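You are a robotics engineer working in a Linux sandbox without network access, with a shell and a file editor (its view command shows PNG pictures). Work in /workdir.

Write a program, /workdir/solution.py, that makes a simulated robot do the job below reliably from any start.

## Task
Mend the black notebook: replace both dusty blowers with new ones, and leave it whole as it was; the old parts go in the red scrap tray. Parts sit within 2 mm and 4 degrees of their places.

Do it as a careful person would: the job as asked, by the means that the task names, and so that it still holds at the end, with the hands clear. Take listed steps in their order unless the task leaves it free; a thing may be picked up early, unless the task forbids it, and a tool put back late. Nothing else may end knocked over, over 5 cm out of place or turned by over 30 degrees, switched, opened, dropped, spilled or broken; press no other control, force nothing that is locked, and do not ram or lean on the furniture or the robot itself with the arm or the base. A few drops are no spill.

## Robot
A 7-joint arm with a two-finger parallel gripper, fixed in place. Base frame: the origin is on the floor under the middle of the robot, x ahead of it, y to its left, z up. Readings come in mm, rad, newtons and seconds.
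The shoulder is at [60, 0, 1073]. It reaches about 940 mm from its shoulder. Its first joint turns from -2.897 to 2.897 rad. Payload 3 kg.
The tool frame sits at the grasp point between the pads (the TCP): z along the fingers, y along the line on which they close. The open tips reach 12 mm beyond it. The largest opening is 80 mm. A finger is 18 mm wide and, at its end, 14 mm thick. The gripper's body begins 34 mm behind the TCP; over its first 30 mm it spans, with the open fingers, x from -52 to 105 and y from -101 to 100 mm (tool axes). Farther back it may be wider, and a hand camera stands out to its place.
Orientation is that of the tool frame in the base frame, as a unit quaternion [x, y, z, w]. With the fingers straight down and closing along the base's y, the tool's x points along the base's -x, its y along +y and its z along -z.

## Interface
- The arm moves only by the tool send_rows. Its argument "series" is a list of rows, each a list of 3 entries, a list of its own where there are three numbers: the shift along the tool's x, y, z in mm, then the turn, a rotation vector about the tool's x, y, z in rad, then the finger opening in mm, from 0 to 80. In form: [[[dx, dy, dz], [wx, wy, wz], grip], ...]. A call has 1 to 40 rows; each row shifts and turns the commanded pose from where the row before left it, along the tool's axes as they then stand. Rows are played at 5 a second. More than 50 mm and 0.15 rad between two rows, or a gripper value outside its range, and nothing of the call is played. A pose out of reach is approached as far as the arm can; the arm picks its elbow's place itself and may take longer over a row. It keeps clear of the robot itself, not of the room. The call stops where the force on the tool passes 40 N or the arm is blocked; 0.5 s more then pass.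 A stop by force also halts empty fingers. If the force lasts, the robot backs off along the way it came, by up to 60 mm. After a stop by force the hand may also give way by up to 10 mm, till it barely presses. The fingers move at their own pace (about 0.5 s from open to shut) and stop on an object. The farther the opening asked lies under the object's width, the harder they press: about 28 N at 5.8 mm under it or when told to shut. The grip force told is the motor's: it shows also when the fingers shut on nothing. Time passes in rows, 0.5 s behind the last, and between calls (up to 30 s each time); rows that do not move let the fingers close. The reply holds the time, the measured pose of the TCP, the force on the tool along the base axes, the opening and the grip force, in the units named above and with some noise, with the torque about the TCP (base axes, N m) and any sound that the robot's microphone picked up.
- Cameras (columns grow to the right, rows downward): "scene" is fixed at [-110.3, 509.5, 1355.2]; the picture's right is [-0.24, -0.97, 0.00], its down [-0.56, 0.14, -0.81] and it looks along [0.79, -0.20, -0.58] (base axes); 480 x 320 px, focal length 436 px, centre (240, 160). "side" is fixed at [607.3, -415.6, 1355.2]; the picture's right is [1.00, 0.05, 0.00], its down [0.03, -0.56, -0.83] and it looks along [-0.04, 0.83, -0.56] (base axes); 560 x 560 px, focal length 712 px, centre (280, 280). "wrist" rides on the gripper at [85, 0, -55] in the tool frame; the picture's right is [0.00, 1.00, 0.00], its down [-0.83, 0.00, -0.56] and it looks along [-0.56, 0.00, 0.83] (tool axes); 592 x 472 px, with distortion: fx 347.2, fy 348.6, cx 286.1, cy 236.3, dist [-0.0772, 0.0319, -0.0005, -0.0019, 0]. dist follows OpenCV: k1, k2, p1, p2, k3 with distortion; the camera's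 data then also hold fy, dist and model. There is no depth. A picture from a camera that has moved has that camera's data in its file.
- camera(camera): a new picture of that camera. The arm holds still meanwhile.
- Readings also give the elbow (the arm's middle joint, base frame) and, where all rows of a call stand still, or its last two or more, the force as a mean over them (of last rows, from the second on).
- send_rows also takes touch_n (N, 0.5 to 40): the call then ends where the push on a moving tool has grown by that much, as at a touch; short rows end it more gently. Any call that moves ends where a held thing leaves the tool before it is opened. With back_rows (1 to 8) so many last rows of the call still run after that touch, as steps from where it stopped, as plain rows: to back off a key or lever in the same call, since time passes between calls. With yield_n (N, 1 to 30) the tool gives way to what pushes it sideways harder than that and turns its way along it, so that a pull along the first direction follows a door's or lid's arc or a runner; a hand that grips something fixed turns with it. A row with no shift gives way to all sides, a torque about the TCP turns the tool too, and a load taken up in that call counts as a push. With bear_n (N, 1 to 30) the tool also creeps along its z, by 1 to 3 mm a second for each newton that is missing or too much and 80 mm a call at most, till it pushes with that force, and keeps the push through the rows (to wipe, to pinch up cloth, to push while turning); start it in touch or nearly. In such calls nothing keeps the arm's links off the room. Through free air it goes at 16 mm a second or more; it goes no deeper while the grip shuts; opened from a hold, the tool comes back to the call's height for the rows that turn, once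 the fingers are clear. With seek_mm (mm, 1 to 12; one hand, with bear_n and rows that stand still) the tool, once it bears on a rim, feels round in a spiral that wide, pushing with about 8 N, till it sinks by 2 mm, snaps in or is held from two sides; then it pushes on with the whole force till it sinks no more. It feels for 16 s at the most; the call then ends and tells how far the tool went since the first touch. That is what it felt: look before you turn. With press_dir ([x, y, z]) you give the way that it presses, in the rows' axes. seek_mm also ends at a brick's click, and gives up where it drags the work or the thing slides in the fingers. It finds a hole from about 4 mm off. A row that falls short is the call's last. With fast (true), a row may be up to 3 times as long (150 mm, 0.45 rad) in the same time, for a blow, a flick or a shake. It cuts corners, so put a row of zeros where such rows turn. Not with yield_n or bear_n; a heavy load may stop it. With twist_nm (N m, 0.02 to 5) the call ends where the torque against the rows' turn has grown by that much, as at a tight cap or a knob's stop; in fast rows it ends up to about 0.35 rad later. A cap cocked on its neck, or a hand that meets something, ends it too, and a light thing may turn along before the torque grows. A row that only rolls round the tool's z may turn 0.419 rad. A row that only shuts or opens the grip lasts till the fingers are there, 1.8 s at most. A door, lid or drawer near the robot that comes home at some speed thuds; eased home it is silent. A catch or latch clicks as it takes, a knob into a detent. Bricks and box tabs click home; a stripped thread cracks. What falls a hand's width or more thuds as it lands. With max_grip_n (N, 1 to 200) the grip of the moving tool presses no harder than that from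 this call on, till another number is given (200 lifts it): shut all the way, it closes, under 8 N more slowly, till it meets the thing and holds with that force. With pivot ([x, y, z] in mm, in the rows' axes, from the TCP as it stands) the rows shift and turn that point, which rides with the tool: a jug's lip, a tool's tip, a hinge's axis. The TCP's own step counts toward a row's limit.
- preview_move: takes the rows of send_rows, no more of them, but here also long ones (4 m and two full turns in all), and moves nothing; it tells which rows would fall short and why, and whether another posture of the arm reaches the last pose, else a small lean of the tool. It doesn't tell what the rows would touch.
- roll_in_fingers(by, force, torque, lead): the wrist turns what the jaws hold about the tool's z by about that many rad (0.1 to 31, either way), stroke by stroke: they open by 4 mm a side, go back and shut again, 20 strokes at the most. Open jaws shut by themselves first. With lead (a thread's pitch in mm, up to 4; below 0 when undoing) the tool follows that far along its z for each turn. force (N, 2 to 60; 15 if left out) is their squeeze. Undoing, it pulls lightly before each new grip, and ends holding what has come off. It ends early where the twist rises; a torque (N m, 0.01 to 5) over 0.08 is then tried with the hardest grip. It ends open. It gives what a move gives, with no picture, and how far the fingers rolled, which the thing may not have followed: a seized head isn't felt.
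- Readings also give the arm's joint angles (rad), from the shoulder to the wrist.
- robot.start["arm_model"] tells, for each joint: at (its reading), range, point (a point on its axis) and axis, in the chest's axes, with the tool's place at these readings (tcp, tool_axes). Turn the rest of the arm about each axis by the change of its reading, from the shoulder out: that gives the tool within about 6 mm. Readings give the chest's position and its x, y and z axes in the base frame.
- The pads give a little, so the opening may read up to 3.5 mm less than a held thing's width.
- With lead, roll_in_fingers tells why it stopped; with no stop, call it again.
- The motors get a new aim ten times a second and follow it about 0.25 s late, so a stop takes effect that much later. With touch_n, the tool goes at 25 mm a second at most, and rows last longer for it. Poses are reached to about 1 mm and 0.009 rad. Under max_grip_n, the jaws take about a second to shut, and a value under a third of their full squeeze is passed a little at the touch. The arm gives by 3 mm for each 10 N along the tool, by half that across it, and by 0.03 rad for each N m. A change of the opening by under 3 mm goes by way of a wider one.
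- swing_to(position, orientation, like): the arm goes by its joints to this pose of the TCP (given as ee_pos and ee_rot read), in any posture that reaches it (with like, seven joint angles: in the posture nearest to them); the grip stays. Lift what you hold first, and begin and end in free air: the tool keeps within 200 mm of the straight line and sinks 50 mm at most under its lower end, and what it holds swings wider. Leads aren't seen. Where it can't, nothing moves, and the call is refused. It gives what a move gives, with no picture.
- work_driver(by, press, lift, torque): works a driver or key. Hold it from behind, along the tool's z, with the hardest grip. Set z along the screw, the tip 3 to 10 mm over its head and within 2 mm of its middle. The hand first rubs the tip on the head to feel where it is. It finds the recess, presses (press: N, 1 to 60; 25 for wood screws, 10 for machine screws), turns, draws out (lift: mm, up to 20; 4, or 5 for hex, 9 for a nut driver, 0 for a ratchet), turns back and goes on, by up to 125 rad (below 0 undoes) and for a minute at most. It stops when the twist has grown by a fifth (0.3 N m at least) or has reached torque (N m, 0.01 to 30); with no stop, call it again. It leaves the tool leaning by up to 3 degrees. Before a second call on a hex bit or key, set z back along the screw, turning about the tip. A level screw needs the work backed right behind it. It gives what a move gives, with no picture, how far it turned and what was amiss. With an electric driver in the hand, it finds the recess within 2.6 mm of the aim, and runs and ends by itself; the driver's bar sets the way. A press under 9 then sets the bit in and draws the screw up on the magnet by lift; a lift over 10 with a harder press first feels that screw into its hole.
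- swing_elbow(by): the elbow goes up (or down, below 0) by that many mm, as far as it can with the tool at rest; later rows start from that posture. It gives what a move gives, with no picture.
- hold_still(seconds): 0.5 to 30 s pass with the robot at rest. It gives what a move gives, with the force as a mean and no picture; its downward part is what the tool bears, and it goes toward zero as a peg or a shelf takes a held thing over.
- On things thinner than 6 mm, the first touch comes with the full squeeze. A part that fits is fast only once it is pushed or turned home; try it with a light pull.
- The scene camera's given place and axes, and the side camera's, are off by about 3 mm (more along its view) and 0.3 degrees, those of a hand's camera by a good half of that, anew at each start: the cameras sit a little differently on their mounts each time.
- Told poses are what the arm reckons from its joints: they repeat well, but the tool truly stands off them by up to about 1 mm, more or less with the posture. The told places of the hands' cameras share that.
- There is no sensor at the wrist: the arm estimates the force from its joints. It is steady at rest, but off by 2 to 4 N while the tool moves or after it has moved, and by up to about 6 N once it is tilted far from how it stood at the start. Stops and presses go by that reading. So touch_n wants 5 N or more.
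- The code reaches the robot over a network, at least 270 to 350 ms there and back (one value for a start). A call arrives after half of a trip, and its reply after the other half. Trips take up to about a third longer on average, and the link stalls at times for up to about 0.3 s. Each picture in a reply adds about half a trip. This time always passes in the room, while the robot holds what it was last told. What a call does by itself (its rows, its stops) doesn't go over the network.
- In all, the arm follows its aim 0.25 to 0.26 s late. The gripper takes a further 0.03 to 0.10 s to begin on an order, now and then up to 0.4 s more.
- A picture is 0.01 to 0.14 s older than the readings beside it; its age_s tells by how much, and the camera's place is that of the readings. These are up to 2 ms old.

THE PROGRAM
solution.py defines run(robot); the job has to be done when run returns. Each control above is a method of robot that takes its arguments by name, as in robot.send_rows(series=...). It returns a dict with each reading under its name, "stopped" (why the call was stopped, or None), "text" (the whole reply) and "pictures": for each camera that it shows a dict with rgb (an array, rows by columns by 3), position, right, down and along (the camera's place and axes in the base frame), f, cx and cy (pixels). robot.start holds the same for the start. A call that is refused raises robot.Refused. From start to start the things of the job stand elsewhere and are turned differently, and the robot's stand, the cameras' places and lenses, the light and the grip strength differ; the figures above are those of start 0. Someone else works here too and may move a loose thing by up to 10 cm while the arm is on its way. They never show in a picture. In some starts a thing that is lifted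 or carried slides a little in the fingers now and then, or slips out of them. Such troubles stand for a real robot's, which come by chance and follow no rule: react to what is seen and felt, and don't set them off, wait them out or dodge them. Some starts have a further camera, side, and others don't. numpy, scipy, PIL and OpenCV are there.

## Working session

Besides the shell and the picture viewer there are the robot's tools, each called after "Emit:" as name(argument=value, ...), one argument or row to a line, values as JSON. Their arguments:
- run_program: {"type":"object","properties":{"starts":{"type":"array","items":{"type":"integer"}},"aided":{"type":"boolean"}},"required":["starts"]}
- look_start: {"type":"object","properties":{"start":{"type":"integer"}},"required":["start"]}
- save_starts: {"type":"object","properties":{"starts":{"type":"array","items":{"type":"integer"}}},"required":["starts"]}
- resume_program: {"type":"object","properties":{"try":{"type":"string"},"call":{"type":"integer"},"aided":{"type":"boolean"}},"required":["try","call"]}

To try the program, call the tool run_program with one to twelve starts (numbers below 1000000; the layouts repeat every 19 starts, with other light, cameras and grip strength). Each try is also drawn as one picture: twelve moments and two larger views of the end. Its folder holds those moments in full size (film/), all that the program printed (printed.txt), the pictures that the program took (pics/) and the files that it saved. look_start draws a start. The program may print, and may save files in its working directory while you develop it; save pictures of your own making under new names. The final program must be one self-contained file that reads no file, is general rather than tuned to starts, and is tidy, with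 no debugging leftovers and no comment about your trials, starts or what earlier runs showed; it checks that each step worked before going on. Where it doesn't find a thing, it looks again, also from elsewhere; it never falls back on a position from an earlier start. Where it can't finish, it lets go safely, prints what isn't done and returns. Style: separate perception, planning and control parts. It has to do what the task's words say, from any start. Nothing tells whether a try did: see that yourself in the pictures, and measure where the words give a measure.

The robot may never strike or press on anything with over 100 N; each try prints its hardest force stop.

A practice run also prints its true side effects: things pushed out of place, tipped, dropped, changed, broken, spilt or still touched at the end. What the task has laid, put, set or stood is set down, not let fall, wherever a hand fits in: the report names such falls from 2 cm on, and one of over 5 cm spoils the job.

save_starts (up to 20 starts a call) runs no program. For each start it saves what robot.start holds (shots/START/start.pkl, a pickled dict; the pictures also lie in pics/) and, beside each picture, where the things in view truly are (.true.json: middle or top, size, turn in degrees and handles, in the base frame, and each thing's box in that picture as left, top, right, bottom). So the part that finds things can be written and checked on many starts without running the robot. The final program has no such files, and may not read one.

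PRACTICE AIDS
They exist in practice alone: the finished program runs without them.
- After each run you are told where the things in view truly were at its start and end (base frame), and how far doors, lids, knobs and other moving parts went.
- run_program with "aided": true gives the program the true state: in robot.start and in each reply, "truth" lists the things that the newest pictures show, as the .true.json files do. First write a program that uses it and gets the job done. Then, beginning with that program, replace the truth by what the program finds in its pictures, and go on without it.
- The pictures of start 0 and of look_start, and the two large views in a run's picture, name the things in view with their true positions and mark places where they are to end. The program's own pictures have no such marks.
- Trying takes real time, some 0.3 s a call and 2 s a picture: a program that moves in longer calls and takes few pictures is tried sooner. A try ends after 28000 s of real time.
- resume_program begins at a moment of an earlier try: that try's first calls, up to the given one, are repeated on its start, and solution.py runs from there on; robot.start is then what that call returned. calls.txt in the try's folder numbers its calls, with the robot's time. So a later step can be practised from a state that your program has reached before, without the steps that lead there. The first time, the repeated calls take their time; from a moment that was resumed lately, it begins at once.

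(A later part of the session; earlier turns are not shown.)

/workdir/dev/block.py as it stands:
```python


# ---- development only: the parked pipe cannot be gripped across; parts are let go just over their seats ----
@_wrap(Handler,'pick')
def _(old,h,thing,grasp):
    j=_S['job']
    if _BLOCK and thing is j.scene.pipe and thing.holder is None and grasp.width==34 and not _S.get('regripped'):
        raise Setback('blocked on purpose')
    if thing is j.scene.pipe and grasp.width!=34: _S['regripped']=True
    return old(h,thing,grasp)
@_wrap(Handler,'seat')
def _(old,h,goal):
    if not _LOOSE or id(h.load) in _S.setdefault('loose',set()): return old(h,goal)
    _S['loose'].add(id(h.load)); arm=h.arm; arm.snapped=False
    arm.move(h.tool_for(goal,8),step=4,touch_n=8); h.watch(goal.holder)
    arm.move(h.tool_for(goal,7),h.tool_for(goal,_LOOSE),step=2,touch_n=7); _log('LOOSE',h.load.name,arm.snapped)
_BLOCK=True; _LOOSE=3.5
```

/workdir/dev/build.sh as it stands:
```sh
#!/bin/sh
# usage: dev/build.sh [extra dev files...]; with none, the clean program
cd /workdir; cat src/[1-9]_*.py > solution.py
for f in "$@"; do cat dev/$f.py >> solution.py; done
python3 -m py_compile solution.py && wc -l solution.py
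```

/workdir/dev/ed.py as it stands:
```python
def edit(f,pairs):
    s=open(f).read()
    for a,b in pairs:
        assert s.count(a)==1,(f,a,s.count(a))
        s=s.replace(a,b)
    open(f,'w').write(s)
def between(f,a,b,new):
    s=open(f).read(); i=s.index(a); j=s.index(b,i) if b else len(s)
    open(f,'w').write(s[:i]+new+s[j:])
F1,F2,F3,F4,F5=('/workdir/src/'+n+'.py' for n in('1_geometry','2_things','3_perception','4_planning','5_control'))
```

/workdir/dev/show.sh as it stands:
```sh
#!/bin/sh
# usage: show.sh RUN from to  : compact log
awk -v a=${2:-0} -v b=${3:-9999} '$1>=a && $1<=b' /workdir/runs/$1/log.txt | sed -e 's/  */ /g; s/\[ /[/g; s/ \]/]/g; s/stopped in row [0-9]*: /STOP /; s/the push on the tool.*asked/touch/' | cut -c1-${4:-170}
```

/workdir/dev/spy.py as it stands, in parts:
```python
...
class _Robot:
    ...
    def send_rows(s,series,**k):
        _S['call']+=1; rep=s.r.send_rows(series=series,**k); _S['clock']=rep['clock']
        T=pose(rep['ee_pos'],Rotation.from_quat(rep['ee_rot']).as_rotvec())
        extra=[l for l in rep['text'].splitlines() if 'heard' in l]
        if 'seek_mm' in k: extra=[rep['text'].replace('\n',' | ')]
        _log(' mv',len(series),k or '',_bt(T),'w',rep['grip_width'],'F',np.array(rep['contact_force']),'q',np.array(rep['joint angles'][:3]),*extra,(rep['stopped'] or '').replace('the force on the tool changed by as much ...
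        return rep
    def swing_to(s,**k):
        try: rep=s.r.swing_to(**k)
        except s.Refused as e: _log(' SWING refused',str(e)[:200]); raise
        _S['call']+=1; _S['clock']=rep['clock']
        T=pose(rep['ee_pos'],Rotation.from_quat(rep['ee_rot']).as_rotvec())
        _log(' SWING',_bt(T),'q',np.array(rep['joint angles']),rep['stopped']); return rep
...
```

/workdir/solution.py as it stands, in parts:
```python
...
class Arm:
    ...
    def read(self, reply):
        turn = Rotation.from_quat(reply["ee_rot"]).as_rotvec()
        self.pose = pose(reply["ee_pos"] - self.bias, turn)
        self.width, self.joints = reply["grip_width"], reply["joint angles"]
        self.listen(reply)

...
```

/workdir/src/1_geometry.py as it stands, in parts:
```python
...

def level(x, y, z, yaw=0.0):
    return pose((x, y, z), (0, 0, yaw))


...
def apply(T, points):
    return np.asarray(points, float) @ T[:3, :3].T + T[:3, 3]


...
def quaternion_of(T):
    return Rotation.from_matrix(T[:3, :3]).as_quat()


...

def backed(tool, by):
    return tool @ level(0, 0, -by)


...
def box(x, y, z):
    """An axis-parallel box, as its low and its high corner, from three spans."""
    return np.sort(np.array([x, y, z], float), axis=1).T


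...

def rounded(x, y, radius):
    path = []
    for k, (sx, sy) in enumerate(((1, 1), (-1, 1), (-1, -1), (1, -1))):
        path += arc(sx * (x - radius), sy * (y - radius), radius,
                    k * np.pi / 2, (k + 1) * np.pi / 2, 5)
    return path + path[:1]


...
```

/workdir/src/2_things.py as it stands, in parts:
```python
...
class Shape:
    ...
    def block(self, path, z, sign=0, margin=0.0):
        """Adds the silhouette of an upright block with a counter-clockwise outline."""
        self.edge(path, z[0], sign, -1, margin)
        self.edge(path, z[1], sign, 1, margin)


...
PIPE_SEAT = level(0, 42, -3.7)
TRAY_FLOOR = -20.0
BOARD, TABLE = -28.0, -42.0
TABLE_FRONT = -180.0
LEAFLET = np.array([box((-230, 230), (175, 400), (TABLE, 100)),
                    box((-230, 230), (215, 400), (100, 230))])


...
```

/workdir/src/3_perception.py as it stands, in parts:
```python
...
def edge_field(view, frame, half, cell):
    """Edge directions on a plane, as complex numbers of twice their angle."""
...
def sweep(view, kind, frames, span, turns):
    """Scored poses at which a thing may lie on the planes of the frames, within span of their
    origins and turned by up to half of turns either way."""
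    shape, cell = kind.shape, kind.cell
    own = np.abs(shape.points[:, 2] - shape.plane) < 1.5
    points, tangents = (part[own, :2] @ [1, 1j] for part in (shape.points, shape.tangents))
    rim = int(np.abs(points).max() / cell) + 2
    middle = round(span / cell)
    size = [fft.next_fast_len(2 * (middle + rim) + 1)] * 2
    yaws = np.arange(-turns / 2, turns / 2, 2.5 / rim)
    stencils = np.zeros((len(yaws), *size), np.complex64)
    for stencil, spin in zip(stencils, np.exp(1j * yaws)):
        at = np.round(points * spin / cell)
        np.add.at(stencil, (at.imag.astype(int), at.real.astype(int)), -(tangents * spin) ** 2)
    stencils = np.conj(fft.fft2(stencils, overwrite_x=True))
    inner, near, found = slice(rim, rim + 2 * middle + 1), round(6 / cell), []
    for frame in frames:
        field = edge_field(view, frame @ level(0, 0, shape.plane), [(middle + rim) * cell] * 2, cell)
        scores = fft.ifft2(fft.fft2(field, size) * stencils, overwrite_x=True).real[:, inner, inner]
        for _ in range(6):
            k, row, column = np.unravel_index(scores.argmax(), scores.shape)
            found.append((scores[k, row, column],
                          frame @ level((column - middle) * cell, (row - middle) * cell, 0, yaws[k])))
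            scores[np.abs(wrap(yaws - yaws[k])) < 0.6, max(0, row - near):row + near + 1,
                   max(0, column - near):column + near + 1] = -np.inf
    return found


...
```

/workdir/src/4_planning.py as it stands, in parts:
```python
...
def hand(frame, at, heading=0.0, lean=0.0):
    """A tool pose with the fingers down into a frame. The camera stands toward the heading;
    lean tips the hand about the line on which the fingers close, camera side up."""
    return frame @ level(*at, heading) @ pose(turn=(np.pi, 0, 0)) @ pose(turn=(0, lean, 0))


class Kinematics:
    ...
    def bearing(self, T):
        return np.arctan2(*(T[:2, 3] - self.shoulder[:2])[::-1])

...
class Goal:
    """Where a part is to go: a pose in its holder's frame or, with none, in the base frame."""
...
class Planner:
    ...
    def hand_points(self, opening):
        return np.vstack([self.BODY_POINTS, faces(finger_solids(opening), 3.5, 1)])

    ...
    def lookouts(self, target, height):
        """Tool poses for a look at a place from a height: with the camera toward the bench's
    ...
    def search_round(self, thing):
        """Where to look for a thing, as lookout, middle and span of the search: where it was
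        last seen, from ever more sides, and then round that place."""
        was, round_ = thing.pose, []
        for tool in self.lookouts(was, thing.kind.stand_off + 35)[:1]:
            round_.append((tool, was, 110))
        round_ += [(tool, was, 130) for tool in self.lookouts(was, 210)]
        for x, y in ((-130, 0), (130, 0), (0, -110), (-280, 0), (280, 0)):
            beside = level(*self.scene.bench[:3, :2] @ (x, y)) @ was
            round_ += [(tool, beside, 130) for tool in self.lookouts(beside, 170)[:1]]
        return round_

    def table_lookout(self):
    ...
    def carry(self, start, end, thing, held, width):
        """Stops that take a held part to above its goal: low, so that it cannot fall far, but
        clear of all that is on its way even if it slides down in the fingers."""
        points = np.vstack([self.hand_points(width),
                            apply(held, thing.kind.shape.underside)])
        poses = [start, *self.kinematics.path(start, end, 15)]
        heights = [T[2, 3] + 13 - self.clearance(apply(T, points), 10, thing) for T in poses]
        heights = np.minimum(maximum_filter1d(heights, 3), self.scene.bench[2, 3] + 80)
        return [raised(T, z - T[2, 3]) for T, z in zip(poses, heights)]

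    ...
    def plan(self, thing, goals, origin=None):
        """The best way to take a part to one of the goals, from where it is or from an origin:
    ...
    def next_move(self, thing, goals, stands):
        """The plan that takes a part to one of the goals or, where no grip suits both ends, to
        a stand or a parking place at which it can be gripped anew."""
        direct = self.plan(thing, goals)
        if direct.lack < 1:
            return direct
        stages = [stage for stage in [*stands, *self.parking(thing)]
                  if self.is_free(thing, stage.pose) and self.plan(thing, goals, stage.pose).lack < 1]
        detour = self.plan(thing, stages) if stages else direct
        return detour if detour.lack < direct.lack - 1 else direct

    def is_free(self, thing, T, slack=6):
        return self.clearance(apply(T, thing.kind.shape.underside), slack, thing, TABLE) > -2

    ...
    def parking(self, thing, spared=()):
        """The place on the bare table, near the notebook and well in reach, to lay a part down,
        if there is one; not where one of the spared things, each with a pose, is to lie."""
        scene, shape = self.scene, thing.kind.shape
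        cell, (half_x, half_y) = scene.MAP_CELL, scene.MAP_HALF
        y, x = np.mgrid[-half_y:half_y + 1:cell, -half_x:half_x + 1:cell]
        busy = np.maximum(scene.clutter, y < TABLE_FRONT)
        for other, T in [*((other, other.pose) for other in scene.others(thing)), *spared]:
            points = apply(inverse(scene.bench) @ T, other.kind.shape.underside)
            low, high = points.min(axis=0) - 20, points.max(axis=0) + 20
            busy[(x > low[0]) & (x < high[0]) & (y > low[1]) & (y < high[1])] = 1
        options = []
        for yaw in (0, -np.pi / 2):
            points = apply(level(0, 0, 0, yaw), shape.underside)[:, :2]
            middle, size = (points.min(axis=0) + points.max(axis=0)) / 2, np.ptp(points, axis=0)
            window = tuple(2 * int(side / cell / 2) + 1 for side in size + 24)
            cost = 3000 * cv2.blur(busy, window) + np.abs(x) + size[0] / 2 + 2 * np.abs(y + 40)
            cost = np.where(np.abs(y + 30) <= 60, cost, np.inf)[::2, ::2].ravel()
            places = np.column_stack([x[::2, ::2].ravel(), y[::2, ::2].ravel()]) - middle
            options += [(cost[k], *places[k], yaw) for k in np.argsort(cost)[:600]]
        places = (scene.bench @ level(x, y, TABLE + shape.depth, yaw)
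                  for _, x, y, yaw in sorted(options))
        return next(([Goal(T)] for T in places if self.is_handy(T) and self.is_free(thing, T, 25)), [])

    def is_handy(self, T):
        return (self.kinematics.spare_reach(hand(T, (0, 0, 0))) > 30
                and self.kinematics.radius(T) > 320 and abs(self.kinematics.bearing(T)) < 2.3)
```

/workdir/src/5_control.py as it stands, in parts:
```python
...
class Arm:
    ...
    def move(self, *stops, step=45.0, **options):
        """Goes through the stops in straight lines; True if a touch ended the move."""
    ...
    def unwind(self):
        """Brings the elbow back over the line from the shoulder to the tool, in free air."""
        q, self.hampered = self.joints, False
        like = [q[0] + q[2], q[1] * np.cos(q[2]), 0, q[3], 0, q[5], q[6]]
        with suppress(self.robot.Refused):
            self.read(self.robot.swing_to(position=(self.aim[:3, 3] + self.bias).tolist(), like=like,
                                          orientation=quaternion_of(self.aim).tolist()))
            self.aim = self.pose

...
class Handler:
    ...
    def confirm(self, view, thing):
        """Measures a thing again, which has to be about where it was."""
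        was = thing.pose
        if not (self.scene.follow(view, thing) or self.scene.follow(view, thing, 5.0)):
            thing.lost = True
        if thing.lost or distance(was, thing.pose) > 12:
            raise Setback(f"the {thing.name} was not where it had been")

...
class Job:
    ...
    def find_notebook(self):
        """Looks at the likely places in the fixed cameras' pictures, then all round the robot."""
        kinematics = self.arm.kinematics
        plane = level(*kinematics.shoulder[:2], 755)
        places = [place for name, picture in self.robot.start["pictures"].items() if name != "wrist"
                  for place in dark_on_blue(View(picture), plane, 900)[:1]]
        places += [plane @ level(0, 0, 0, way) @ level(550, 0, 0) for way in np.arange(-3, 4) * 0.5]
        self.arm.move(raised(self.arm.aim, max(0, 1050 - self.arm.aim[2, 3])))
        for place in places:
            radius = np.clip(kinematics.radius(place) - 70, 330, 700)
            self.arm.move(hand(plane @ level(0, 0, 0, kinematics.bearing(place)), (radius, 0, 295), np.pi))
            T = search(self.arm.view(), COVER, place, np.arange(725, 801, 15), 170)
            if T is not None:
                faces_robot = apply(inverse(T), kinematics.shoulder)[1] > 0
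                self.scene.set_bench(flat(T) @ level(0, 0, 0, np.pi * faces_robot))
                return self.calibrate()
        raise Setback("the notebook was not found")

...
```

```bash
cd /workdir; grep -n -E "LOOSE|snap|pop|passed|force.*40|SETBACK" runs/029_start4[456]/log.txt | sed -e 's/  */ /g' | cut -c1-200; dev/show.sh 029_start44 50 90 190
```

```text
runs/029_start44/log.txt:36: 35 mv 4 [-0.2 -0.7 20.8 -0.1 0.4] w 43.7 F [-0.6 -0.7 -2.3] q [0.6 0.4 0.2] heard: pop 
runs/029_start44/log.txt:59: 55 mv 4 [-0.2 42.1 8.4 0.1 0.3] w 33.7 F [-2.2 -2. -1.8] q [ 0.9 0.5 -0.1] heard: pop 
runs/029_start44/log.txt:62: 57 SETBACK a part slipped out of the fingers
runs/029_start44/log.txt:69: 62 SETBACK blocked on purpose
runs/029_start44/log.txt:75: 66 SETBACK blocked on purpose
runs/029_start44/log.txt:105: 93 mv 4 [-98.7 41.3 7. 0. 0.1] w 52.5 F [-1. 0. -1.6] q [ 1.2 0.5 -0.2] heard: pop 
runs/029_start44/log.txt:126:111 mv 4 [97.4 41.2 7.3 0. 0.1] w 52.9 F [-1.2 -0.5 0.8] q [ 0.8 0.5 -0.2] heard: pop 
runs/029_start44/log.txt:129:113 SETBACK a part slipped out of the fingers
runs/029_start44/log.txt:171:148 LOOSE new blower False
runs/029_start44/log.txt:180:157 mv 20 {'touch_n': 6} [-98.2 41.8 5.7 0.1 0.3] w 40.3 F [-1.6 -1. 1.2] q [ 1.2 0.5 -0.1] heard: snap stopped in row 16: the force on the tool changed by as much as was 
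runs/029_start44/log.txt:201:173 LOOSE new blower False
runs/029_start44/log.txt:210:182 mv 20 {'touch_n': 6} [97. 41.5 5.8 0.1 0.2] w 40.0 F [-1.1 -0.4 1.5] q [ 0.8 0.5 -0.2] heard: snap stopped in row 16: the force on the tool changed by as much as was a
runs/029_start44/log.txt:231:198 LOOSE heat pipe False
runs/029_start44/log.txt:240:207 mv 20 {'touch_n': 6} [-1.1 41.4 8.9 0.3 0.1] w 20.0 F [-0.7 -0.6 0.5] q [ 0.9 0.5 -0.1] heard: snap stopped in row 15: the force on the tool changed by as much as was 
runs/029_start44/log.txt:263:227 LOOSE cover False
runs/029_start44/log.txt:272:236 mv 20 {'touch_n': 6} [-0.6 -0.3 22. -0.1 0.1] w 30.0 F [-1.8 0. 0.9] q [ 1. 0.4 -0.1] heard: snap stopped in row 13: the force on the tool passed its limit at 40 N (th
runs/029_start45/log.txt:36: 35 mv 4 [ 0.5 -0.9 20.1 0. 0.4] w 43.6 F [ 0.4 0.1 -3. ] q [1.3 0.7 0. ] heard: pop 
runs/029_start45/log.txt:60: 56 mv 4 [ 0.4 40.2 7.5 0.1 0.1] w 33.6 F [ 1.5 0.6 -1.3] q [ 1.3 0.8 -0. ] heard: pop 
runs/029_start45/log.txt:80: 74 mv 4 [-97.8 40.8 6.3 -0.1 0.3] w 53.2 F [ 1.5 1.2 -0.9] q [ 1.5 0.7 -0. ] heard: pop 
runs/029_start45/log.txt:101: 92 mv 4 [98. 41.3 6.8 0. 0.4] w 52.8 F [1.7 1.2 0.1] q [ 1.2 0.9 -0. ] heard: pop 
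runs/029_start45/log.txt:132:117 LOOSE new blower False
runs/029_start45/log.txt:141:126 mv 20 {'touch_n': 6} [-98.7 41. 5.8 -0.1 0.4] w 39.6 F [ 0.1 -0.7 1.4] q [1.4 0.7 0. ] heard: snap stopped in row 15: the force on the tool changed by as much as was a
runs/029_start45/log.txt:183:160 LOOSE new blower False
runs/029_start45/log.txt:192:169 mv 20 {'touch_n': 6} [97.4 41.2 5.9 -0.2 0.1] w 39.6 F [ 0.9 -0.2 1.8] q [ 1.2 0.9 -0. ] heard: snap stopped in row 17: the force on the tool changed by as much as was
runs/029_start45/log.txt:199:173 SETBACK blocked on purpose
runs/029_start45/log.txt:205:177 SETBACK blocked on purpose
runs/029_start45/log.txt:211:181 SETBACK blocked on purpose
runs/029_start45/log.txt:252:215 LOOSE heat pipe False
runs/029_start45/log.txt:261:224 mv 20 {'touch_n': 6} [-0.4 41.1 8.8 0.3 0.2] w 20.0 F [1.6 0.8 2.5] q [1.3 0.8 0.1] heard: snap stopped in row 14: the force on the tool changed by as much as was aske
runs/029_start45/log.txt:284:244 LOOSE cover False
runs/029_start45/log.txt:293:253 mv 20 {'touch_n': 6} [-0.2 -0.2 21.7 -0.1 0.1] w 30.0 F [ 1.2 -0.9 1.4] q [1.2 0.7 0.1] heard: snap stopped in row 15: the force on the tool changed by as much as was 
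runs/029_start46/log.txt:33: 32 mv 4 [-0. -0.1 20.7 0. 0.3] w 43.7 F [-0.7 0.1 -1.5] q [-0.4 0.3 0.2] heard: pop 
runs/029_start46/log.txt:55: 51 mv 3 {'max_grip_n': 200} [ 0.4 42. 0.6 -0.2 0.2] w 33.7 F [-0.7 -1.5 0. ] q [-0.1 0.4 -0. ] heard: pop 
runs/029_start46/log.txt:76: 70 mv 4 [-97.2 42.6 6.7 0.2 0.3] w 52.9 F [ 1. -1.1 -2.2] q [ 0.3 0.4 -0.1] heard: pop 
runs/029_start46/log.txt:97: 88 mv 4 [98.6 42. 7. 0.3 0.3] w 52.9 F [ 1.2 -0.7 -1.5] q [-0.2 0.4 -0.1] heard: pop 
runs/029_start46/log.txt:128:113 LOOSE new blower False
runs/029_start46/log.txt:137:122 mv 20 {'touch_n': 6} [-97.4 41.8 5.6 0. 0.3] w 39.6 F [-0.8 -0.3 0.4] q [ 0.2 0.4 -0. ] heard: snap stopped in row 15: the force on the tool changed by as much as was 
runs/029_start46/log.txt:158:138 LOOSE new blower False
runs/029_start46/log.txt:167:147 mv 20 {'touch_n': 6} [98.7 42. 5.6 0.5 0.2] w 39.6 F [ 1.2 -0.3 1.1] q [-0.2 0.4 -0.1] heard: snap stopped in row 16: the force on the tool changed by as much as was a
runs/029_start46/log.txt:174:151 SETBACK blocked on purpose
runs/029_start46/log.txt:180:155 SETBACK blocked on purpose
runs/029_start46/log.txt:186:159 SETBACK blocked on purpose
runs/029_start46/log.txt:227:193 LOOSE heat pipe False
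runs/029_start46/log.txt:236:202 mv 20 {'touch_n': 6} [ 1.3 42.2 8.6 0. 0.2] w 20.0 F [ 0.3 -0.2 0.8] q [-0.1 0.4 0. ] heard: snap stopped in row 14: the force on the tool changed by as much as was as
runs/029_start46/log.txt:259:222 LOOSE cover False
runs/029_start46/log.txt:268:231 mv 20 {'touch_n': 6} [ 0.7 0.9 21.6 0.2 0. ] w 30.0 F [ 0.1 -0.2 1.2] q [-0.3 0.3 0.1] heard: snap stopped in row 14: the force on the tool changed by as much as was a
 50 SEE heat pipe 0.82 [0.2 42.2 -3. -0. 0.2] d [0.3 0.2 0.8 -3.3 1.7 0.2] 
 51 mv 7 {'touch_n': 12} [-1. 41.9 25.2 0.1 0.3] w 41.1 F [-1.2 -0.6 -0.7] q [0.9 0.4 -0.] 
 52 SEE heat pipe 0.82 [0.3 42. -3.4 0. 0.1] d [0.1 -0.2 -0.4 2.4 -0.3 0.3] 
 53 mv 11 {'touch_n': 7} [-0.2 41.9 0.7 0. 0.3] w 41.1 F [-1.6 -0.4 -0.2] q [0.8 0.5 -0.] 
 54 mv 3 {'max_grip_n': 200} [-0.3 41.6 0.6 0. 0.2] w 33.7 F [-3.7 -1. 0.5] q [0.8 0.5 -0.] 
 55 mv 4 [-0.2 42.1 8.4 0.1 0.3] w 33.7 F [-2.2 -2. -1.8] q [0.9 0.5 -0.1] heard: pop 
 56 SEE heat pipe 0.82 [0.6 42.2 4. -0. 0.3] d [-0. -0.2 -0.2 2.9 1.1 -1.6] 
 57 mv 21 [-63.1 21.1 30.1 -22.8 0.2] w 0.0 F [-2.6 0.1 -0.2] q [1.1 0.4 -0.1] STOP the held thing left the tool; the commanded pose is now the measured one
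 57 SETBACK a part slipped out of the fingers
 58 mv 4 [-61.1 20.7 70. -22.8 0.1] w 0.0 F [-1.4 0. -0.4] q [1.1 0.3 -0.1] 
 59 mv 10 [-61.8 14.5 125.6 -90.2 0.3] w 79.9 F [-1.3 0.2 -0.9] q [1.2 0.1 -0.3] 
 60 FOUND heat pipe 0.71 [-3.6 40.9 2.3 -0.9 4.2] 8.0s
 60 PLAN heat pipe lack 0.0 cost 0.68 from [-3.7 41.2 6. -0.9 4.2] to [-244.1 -40. -24.8 -90. 0.] w34 0.0s
 61 mv 13 [-2.8 40.2 95.7 -0.8 4.3] w 41.1 F [-2.8 -0.6 -0.4] q [1. 0.2 -0.2] 
 62 SEE heat pipe 0.80 [-3.6 40.9 2.6 -0.9 4.5] d [-0. -0.1 0.3 -5.7 -0.2 -0.8] 
 62 SETBACK blocked on purpose
 63 mv 13 [240.3 58.7 100. -90. 0.1] w 79.9 F [-1.5 0. 0.] q [0.9 0.4 -0.5] 
 64 SEE new blower 0.85 [239.8 60.3 -11. -0.1 0.2] d [-0.4 0.8 -1.6 15.4 17.8 12.4] dust 0.32
 64 PLAN heat pipe lack 0.0 cost 1.15 from [-3.7 41.1 6.3 -0.9 4.5] to [-244.1 -40. -24.8 -90. 0.] w34 0.0s
 65 mv 13 [-4.7 41.2 96.4 -0.6 4.8] w 41.1 F [-0.5 0.4 -0.3] q [1. 0.2 -0.2] 
 66 SEE heat pipe 0.81 [-3.5 40.7 2.4 -0.9 4.3] d [0.1 -0.1 -0.1 4.2 -0. 0.] 
 66 SETBACK blocked on purpose
 67 mv 13 [240.2 60. 100.2 -90.2 0.3] w 79.9 F [-1.8 -1.3 0.8] q [0.9 0.4 -0.5] 
 68 SEE new blower 0.86 [239.9 60.4 -11.6 -0. 0.1] d [0.1 0. -0.5 -3.4 3.6 1.1] dust 0.33
 68 PLAN heat pipe lack 0.0 cost 1.20 from [-3.3 56. 5.1 89. 4.3] to [-229.1 -40. -24.8 0. 0.] w41 0.0s
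 69 mv 25 [-4.2 55.9 93.9 88.9 4.6] w 48.1 F [-1.8 0.1 0.6] q [0.7 0.3 0.1] 
 70 SEE heat pipe 0.78 [-3.7 40.5 2. -0.8 4.6] d [-0.2 -0.2 -0.5 -6.5 -0.1 2.1] 
 71 mv 7 {'touch_n': 12} [-4.5 55.2 28.1 88.7 4.8] w 48.1 F [-0.5 -0.1 -0.2] q [0.8 0.4 0.1] 
 72 SEE heat pipe 0.76 [-3.7 40.7 1.7 -0.7 4.3] d [0.1 0.2 -0.2 5.5 -0.1 2.2] 
 73 mv 11 {'touch_n': 7} [-3.9 56.4 4.1 89.2 4.3] w 48.1 F [-1.9 0.1 -0.5] q [0.8 0.5 0.1] 
 74 mv 3 {'max_grip_n': 200} [-4. 56.3 4.2 89.2 4.3] w 39.2 F [-1.8 0. -0.5] q [0.8 0.5 0.1] 
 75 mv 4 [-4. 55.6 12. 89.2 4.3] w 39.2 F [-2. -0.2 -2.3] q [0.7 0.5 0.1] 
 76 SEE heat pipe 0.78 [-3.5 40.6 9.9 -0.8 4.9] d [0.1 0.4 0.6 -12. 1.7 -3.1] 
 77 mv 20 [-229.6 -40.1 1.9 0.4 1.1] w 39.2 F [-1.6 -0.8 -1.6] q [1.5 0.5 -0.2] 
 78 SEE heat pipe 0.88 [-243.6 -39.9 -1.3 -89.9 0.6] d [0. 0.2 -0. 5.4 2.2 -3.4] 
 79 mv 1 [-229.8 -40.2 1.8 0.5 0.5] w 39.2 F [-0.9 -0.4 -1.4] q [1.5 0.5 -0.1] 
 80 mv 27 {'touch_n': 6} [-229.5 -39.6 -24.5 0.5 0.5] w 39.2 F [-0.7 -1. 1.9] q [1.5 0.5 -0.1] STOP the force on the tool changed by as much as was asked; the commanded po
 81 mv 3 {'max_grip_n': 10} [-228.9 -40.6 -24.5 0.5 0.6] w 40.0 F [-0.9 -0.1 -0.7] q [1.5 0.5 -0.1] 
 82 mv 3 {'max_grip_n': 3} [-229. -40.6 -24.4 0.5 0.3] w 40.0 F [-1. -1.5 0.2] q [1.5 0.5 -0.1] 
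 83 mv 3 {'max_grip_n': 200} [-228.9 -40.5 -24.4 0.5 0.3] w 47.7 F [-0.9 -1.3 0.6] q [1.5 0.5 -0.1] 
 84 mv 3 [-228.6 -40.7 -10.2 0.7 0.3] w 47.7 F [-2.1 -0.9 0.2] q [1.5 0.5 -0.1] 
 85 mv 2 [-228.6 -41. 65.1 0.5 0.3] w 47.7 F [-1.9 -0.3 -1.2] q [1.5 0.3 -0.2] 
 86 SEE heat pipe 0.93 [-245.1 -40.2 -30. -89.8 4.2] d [0.8 -1.2 -2.3 70.3 3. 2.1] 
 86 STEP scrap t=212
 86 PLAN dusty blower lack 0.0 cost 0.28 from [-98.1 42.1 -1. -0. 0.] to [247.6 -74.2 -7.3 -0.1 0.] w54 0.1s
 87 mv 4 [-98.8 41. 64. 0.1 0.4] w 61.0 F [-2.7 0.2 -0.5] q [1.3 0.3 -0.2] 
 88 SEE dusty blower 0.83 [-97.8 42. -6.5 0.2 1.2] d [0.4 -0.1 -0.1 -19.7 9.1 4.1] dust 0.80
 89 mv 5 {'touch_n': 12} [-98.3 41.8 22.3 -0.1 0.3] w 61.0 F [-2.1 -1.1 -0.6] q [1.2 0.5 -0.2] 
 90 SEE dusty blower 0.81 [-97.8 41.9 -6.2 0. 0.7] d [-0. -0.2 0.3 16.9 2.9 -3.1] dust 0.82
```

```bash
cd /workdir; dev/show.sh 029_start44 233 240 330; dev/build.sh; awk 'length>100 {print FILENAME": "FNR": "length": "$0}' src/*.py; python3 -m pyflakes solution.py 2>&1 | head; python3 - <<'EOF'
import re,ast
s=open('/workdir/solution.py').read()
t=ast.parse(s)
names=set()
for n in ast.walk(t):
    if isinstance(n,(ast.FunctionDef,ast.ClassDef)): names.add(n.name)
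    if isinstance(n,ast.Name) and isinstance(n.ctx,ast.Store): names.add(n.id)
    if isinstance(n,ast.Attribute) and isinstance(n.ctx,ast.Store): names.add(n.attr)
    if isinstance(n,ast.arg): names.add(n.arg)
    if isinstance(n,ast.alias): names.add(n.asname or n.name)
print([n for n in names if len(re.findall(r'\b'+n+r'\b',s))<2])
EOF
```

```text
233 SEE cover 0.74 [-0. 0.5 0.9 0. 0.1] d [-0.2 0.5 -2.3 -1.6 -4.5 -0.1] 
234 mv 3 {'max_grip_n': 200} [-0.4 0.3 121.5 -0.1 0.4] w 30.0 F [-0.8 0.4 0.6] q [1. 0.1 -0.2] 
235 mv 2 [-1.1 -0.1 39.3 -0.1 0.] w 30.0 F [-1.5 -0.3 0.3] q [1. 0.3 -0.2] 
236 mv 20 {'touch_n': 6} [-0.6 -0.3 22. -0.1 0.1] w 30.0 F [-1.8 0. 0.9] q [1. 0.4 -0.1] heard: snap STOP the force on the tool passed its limit at 40 N (the readings are from a
237 mv 3 [-0.6 0.4 42.3 -0.1 0.1] w 30.0 F [-1.5 -0.9 0.2] q [1. 0.3 -0.2] 
237 STEP check_tray t=485
238 mv 13 [289.6 -104. 175.1 -90.3 0.2] w 79.9 F [0.2 0.3 -0.8] q [0.7 -0.1 -0.6] 
239 SEE scrap tray 0.86 [289.6 -74.4 -3.7 -0. 0.] d [-0.3 0.1 0.1 0. 0. 0.3] 
239 SEE dusty blower 0.84 [245.5 -74.5 -10.2 -0.2 0.8] d [-2.5 -0.9 1.2 26.1 -15.1 1.8] dust 0.84
239 SEE dusty blower 0.83 [331.6 -74.1 -11.4 -0.9 2.4] d [-0.3 -0.3 0.2 28.4 -47.7 -10.7] dust 0.84
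240 mv 1 [289. -103.8 199.8 -90. 0.1] w 79.9 F [-0.7 -0.7 0.3] q [0.6 -0.2 -0.5] 
1636 solution.py
src/2_things.py: 225: 101: HAND_BODY = np.array([box((-35, 35), (-101, 101), (-64, -34)), box((-52, 35), (-50, 50), (-64, -34)),
src/3_perception.py: 232: 101:         field = edge_field(view, frame @ level(0, 0, shape.plane), [(middle + rim) * cell] * 2, cell)
src/3_perception.py: 237: 102:                           frame @ level((column - middle) * cell, (row - middle) * cell, 0, yaws[k])))
src/4_planning.py: 279: 102:                   if self.is_free(thing, stage.pose) and self.plan(thing, goals, stage.pose).lack < 1]
src/4_planning.py: 313: 103:         return next(([Goal(T)] for T in places if self.is_handy(T) and self.is_free(thing, T, 25)), [])
src/5_control.py: 54: 101:             reply = self.robot.send_rows(series=[[*step, self.opening] for step in steps], **options)
src/5_control.py: 92: 101:             self.read(self.robot.swing_to(position=(self.aim[:3, 3] + self.bias).tolist(), like=like,
src/5_control.py: 396: 107:             self.arm.move(hand(plane @ level(0, 0, 0, kinematics.bearing(place)), (radius, 0, 295), np.pi))
src/5_control.py: 457: 101:             spared = [(other, goal.pose) for other, goal in self.parks.items() if other is not thing]
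python3.13: No module named pyflakes
[]
```

```bash
cd /workdir/dev && cat > e27.py <<'EOF'
from ed import *
edit(F1,[
('''def level(x, y, z, yaw=0.0):
''','''def level(x, y, z, yaw=0.0):
    """A pose that is turned only about z."""
'''),
('''def backed(tool, by):
''','''def backed(tool, by):
    """A tool pose drawn back along the fingers."""
'''),
('''def rounded(x, y, radius):
''','''def rounded(x, y, radius):
    """The outline of a rectangle with the half sizes x and y and round corners."""
'''),
])
edit(F2,[
("""HAND_BODY = np.array([box((-35, 35), (-101, 101), (-64, -34)), box((-52, 35), (-50, 50), (-64, -34)),
""","""HAND_BODY = np.array([box((-35, 35), (-101, 101), (-64, -34)),
                      box((-52, 35), (-50, 50), (-64, -34)),
"""),
("""TRAY_FLOOR = -20.0
BOARD, TABLE = -28.0, -42.0
""","""TRAY_FLOOR = -20.0

# Round the closed notebook: the heights of the work board and the table, the table's front edge,
# and the room that is kept clear for the leaflet.
BOARD, TABLE = -28.0, -42.0
"""),
])
edit(F3,[
("""    inner, near, found = slice(rim, rim + 2 * middle + 1), round(6 / cell), []
    for frame in frames:
        field = edge_field(view, frame @ level(0, 0, shape.plane), [(middle + rim) * cell] * 2, cell)
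""","""    inner, near, found = slice(rim, rim + 2 * middle + 1), round(6 / cell), []
    half = (middle + rim) * cell
    for frame in frames:
        field = edge_field(view, frame @ level(0, 0, shape.plane), (half, half), cell)
"""),
("""            found.append((scores[k, row, column],
                          frame @ level((column - middle) * cell, (row - middle) * cell, 0, yaws[k])))
""","""            x, y = (column - middle) * cell, (row - middle) * cell
            found.append((scores[k, row, column], frame @ level(x, y, 0, yaws[k])))
"""),
])
edit(F4,[
("""        stages = [stage for stage in [*stands, *self.parking(thing)]
                  if self.is_free(thing, stage.pose) and self.plan(thing, goals, stage.pose).lack < 1]
""","""        stages = [stage for stage in [*stands, *self.parking(thing)]
                  if self.is_free(thing, stage.pose)
                  and self.plan(thing, goals, stage.pose).lack < 1]
"""),
("""        places = (scene.bench @ level(x, y, TABLE + shape.depth, yaw)
                  for _, x, y, yaw in sorted(options))
        return next(([Goal(T)] for T in places if self.is_handy(T) and self.is_free(thing, T, 25)), [])
""","""        for _, along, across, yaw in sorted(options):
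            T = scene.bench @ level(along, across, TABLE + shape.depth, yaw)
            if self.is_handy(T) and self.is_free(thing, T, 25):
                return [Goal(T)]
        return []
"""),
("""        was, round_ = thing.pose, []
        for tool in self.lookouts(was, thing.kind.stand_off + 35)[:1]:
            round_.append((tool, was, 110))
        round_ += [(tool, was, 130) for tool in self.lookouts(was, 210)]
""","""        was = thing.pose
        looks = [(tool, was, 110) for tool in self.lookouts(was, thing.kind.stand_off + 35)[:1]]
        looks += [(tool, was, 130) for tool in self.lookouts(was, 210)]
"""),
("""            round_ += [(tool, beside, 130) for tool in self.lookouts(beside, 170)[:1]]
        return round_
""","""            looks += [(tool, beside, 130) for tool in self.lookouts(beside, 170)[:1]]
        return looks
"""),
("""        points = np.vstack([self.hand_points(width),
                            apply(held, thing.kind.shape.underside)])
""","""        points = np.vstack([self.hand_points(width), apply(held, thing.kind.shape.underside)])
"""),
])
edit(F5,[
("""        try:
            reply = self.robot.send_rows(series=[[*step, self.opening] for step in steps], **options)
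""","""        rows = [[*step, self.opening] for step in steps]
        try:
            reply = self.robot.send_rows(series=rows, **options)
"""),
("""        with suppress(self.robot.Refused):
            self.read(self.robot.swing_to(position=(self.aim[:3, 3] + self.bias).tolist(), like=like,
                                          orientation=quaternion_of(self.aim).tolist()))
""","""        at, turn = (self.aim[:3, 3] + self.bias).tolist(), quaternion_of(self.aim).tolist()
        with suppress(self.robot.Refused):
            self.read(self.robot.swing_to(position=at, orientation=turn, like=like))
"""),
("""            radius = np.clip(kinematics.radius(place) - 70, 330, 700)
            self.arm.move(hand(plane @ level(0, 0, 0, kinematics.bearing(place)), (radius, 0, 295), np.pi))
""","""            toward = plane @ level(0, 0, 0, kinematics.bearing(place))
            radius = np.clip(kinematics.radius(place) - 70, 330, 700)
            self.arm.move(hand(toward, (radius, 0, 295), np.pi))
"""),
("""            spared = [(other, goal.pose) for other, goal in self.parks.items() if other is not thing]
""","""            spared = [(part, goal.pose) for part, goal in self.parks.items() if part is not thing]
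"""),
])
EOF
python3 e27.py; cd ..; awk 'length>100 {print FILENAME": "FNR": "length": "$0}' src/*.py; dev/build.sh spy
```

```text
1722 solution.py
```

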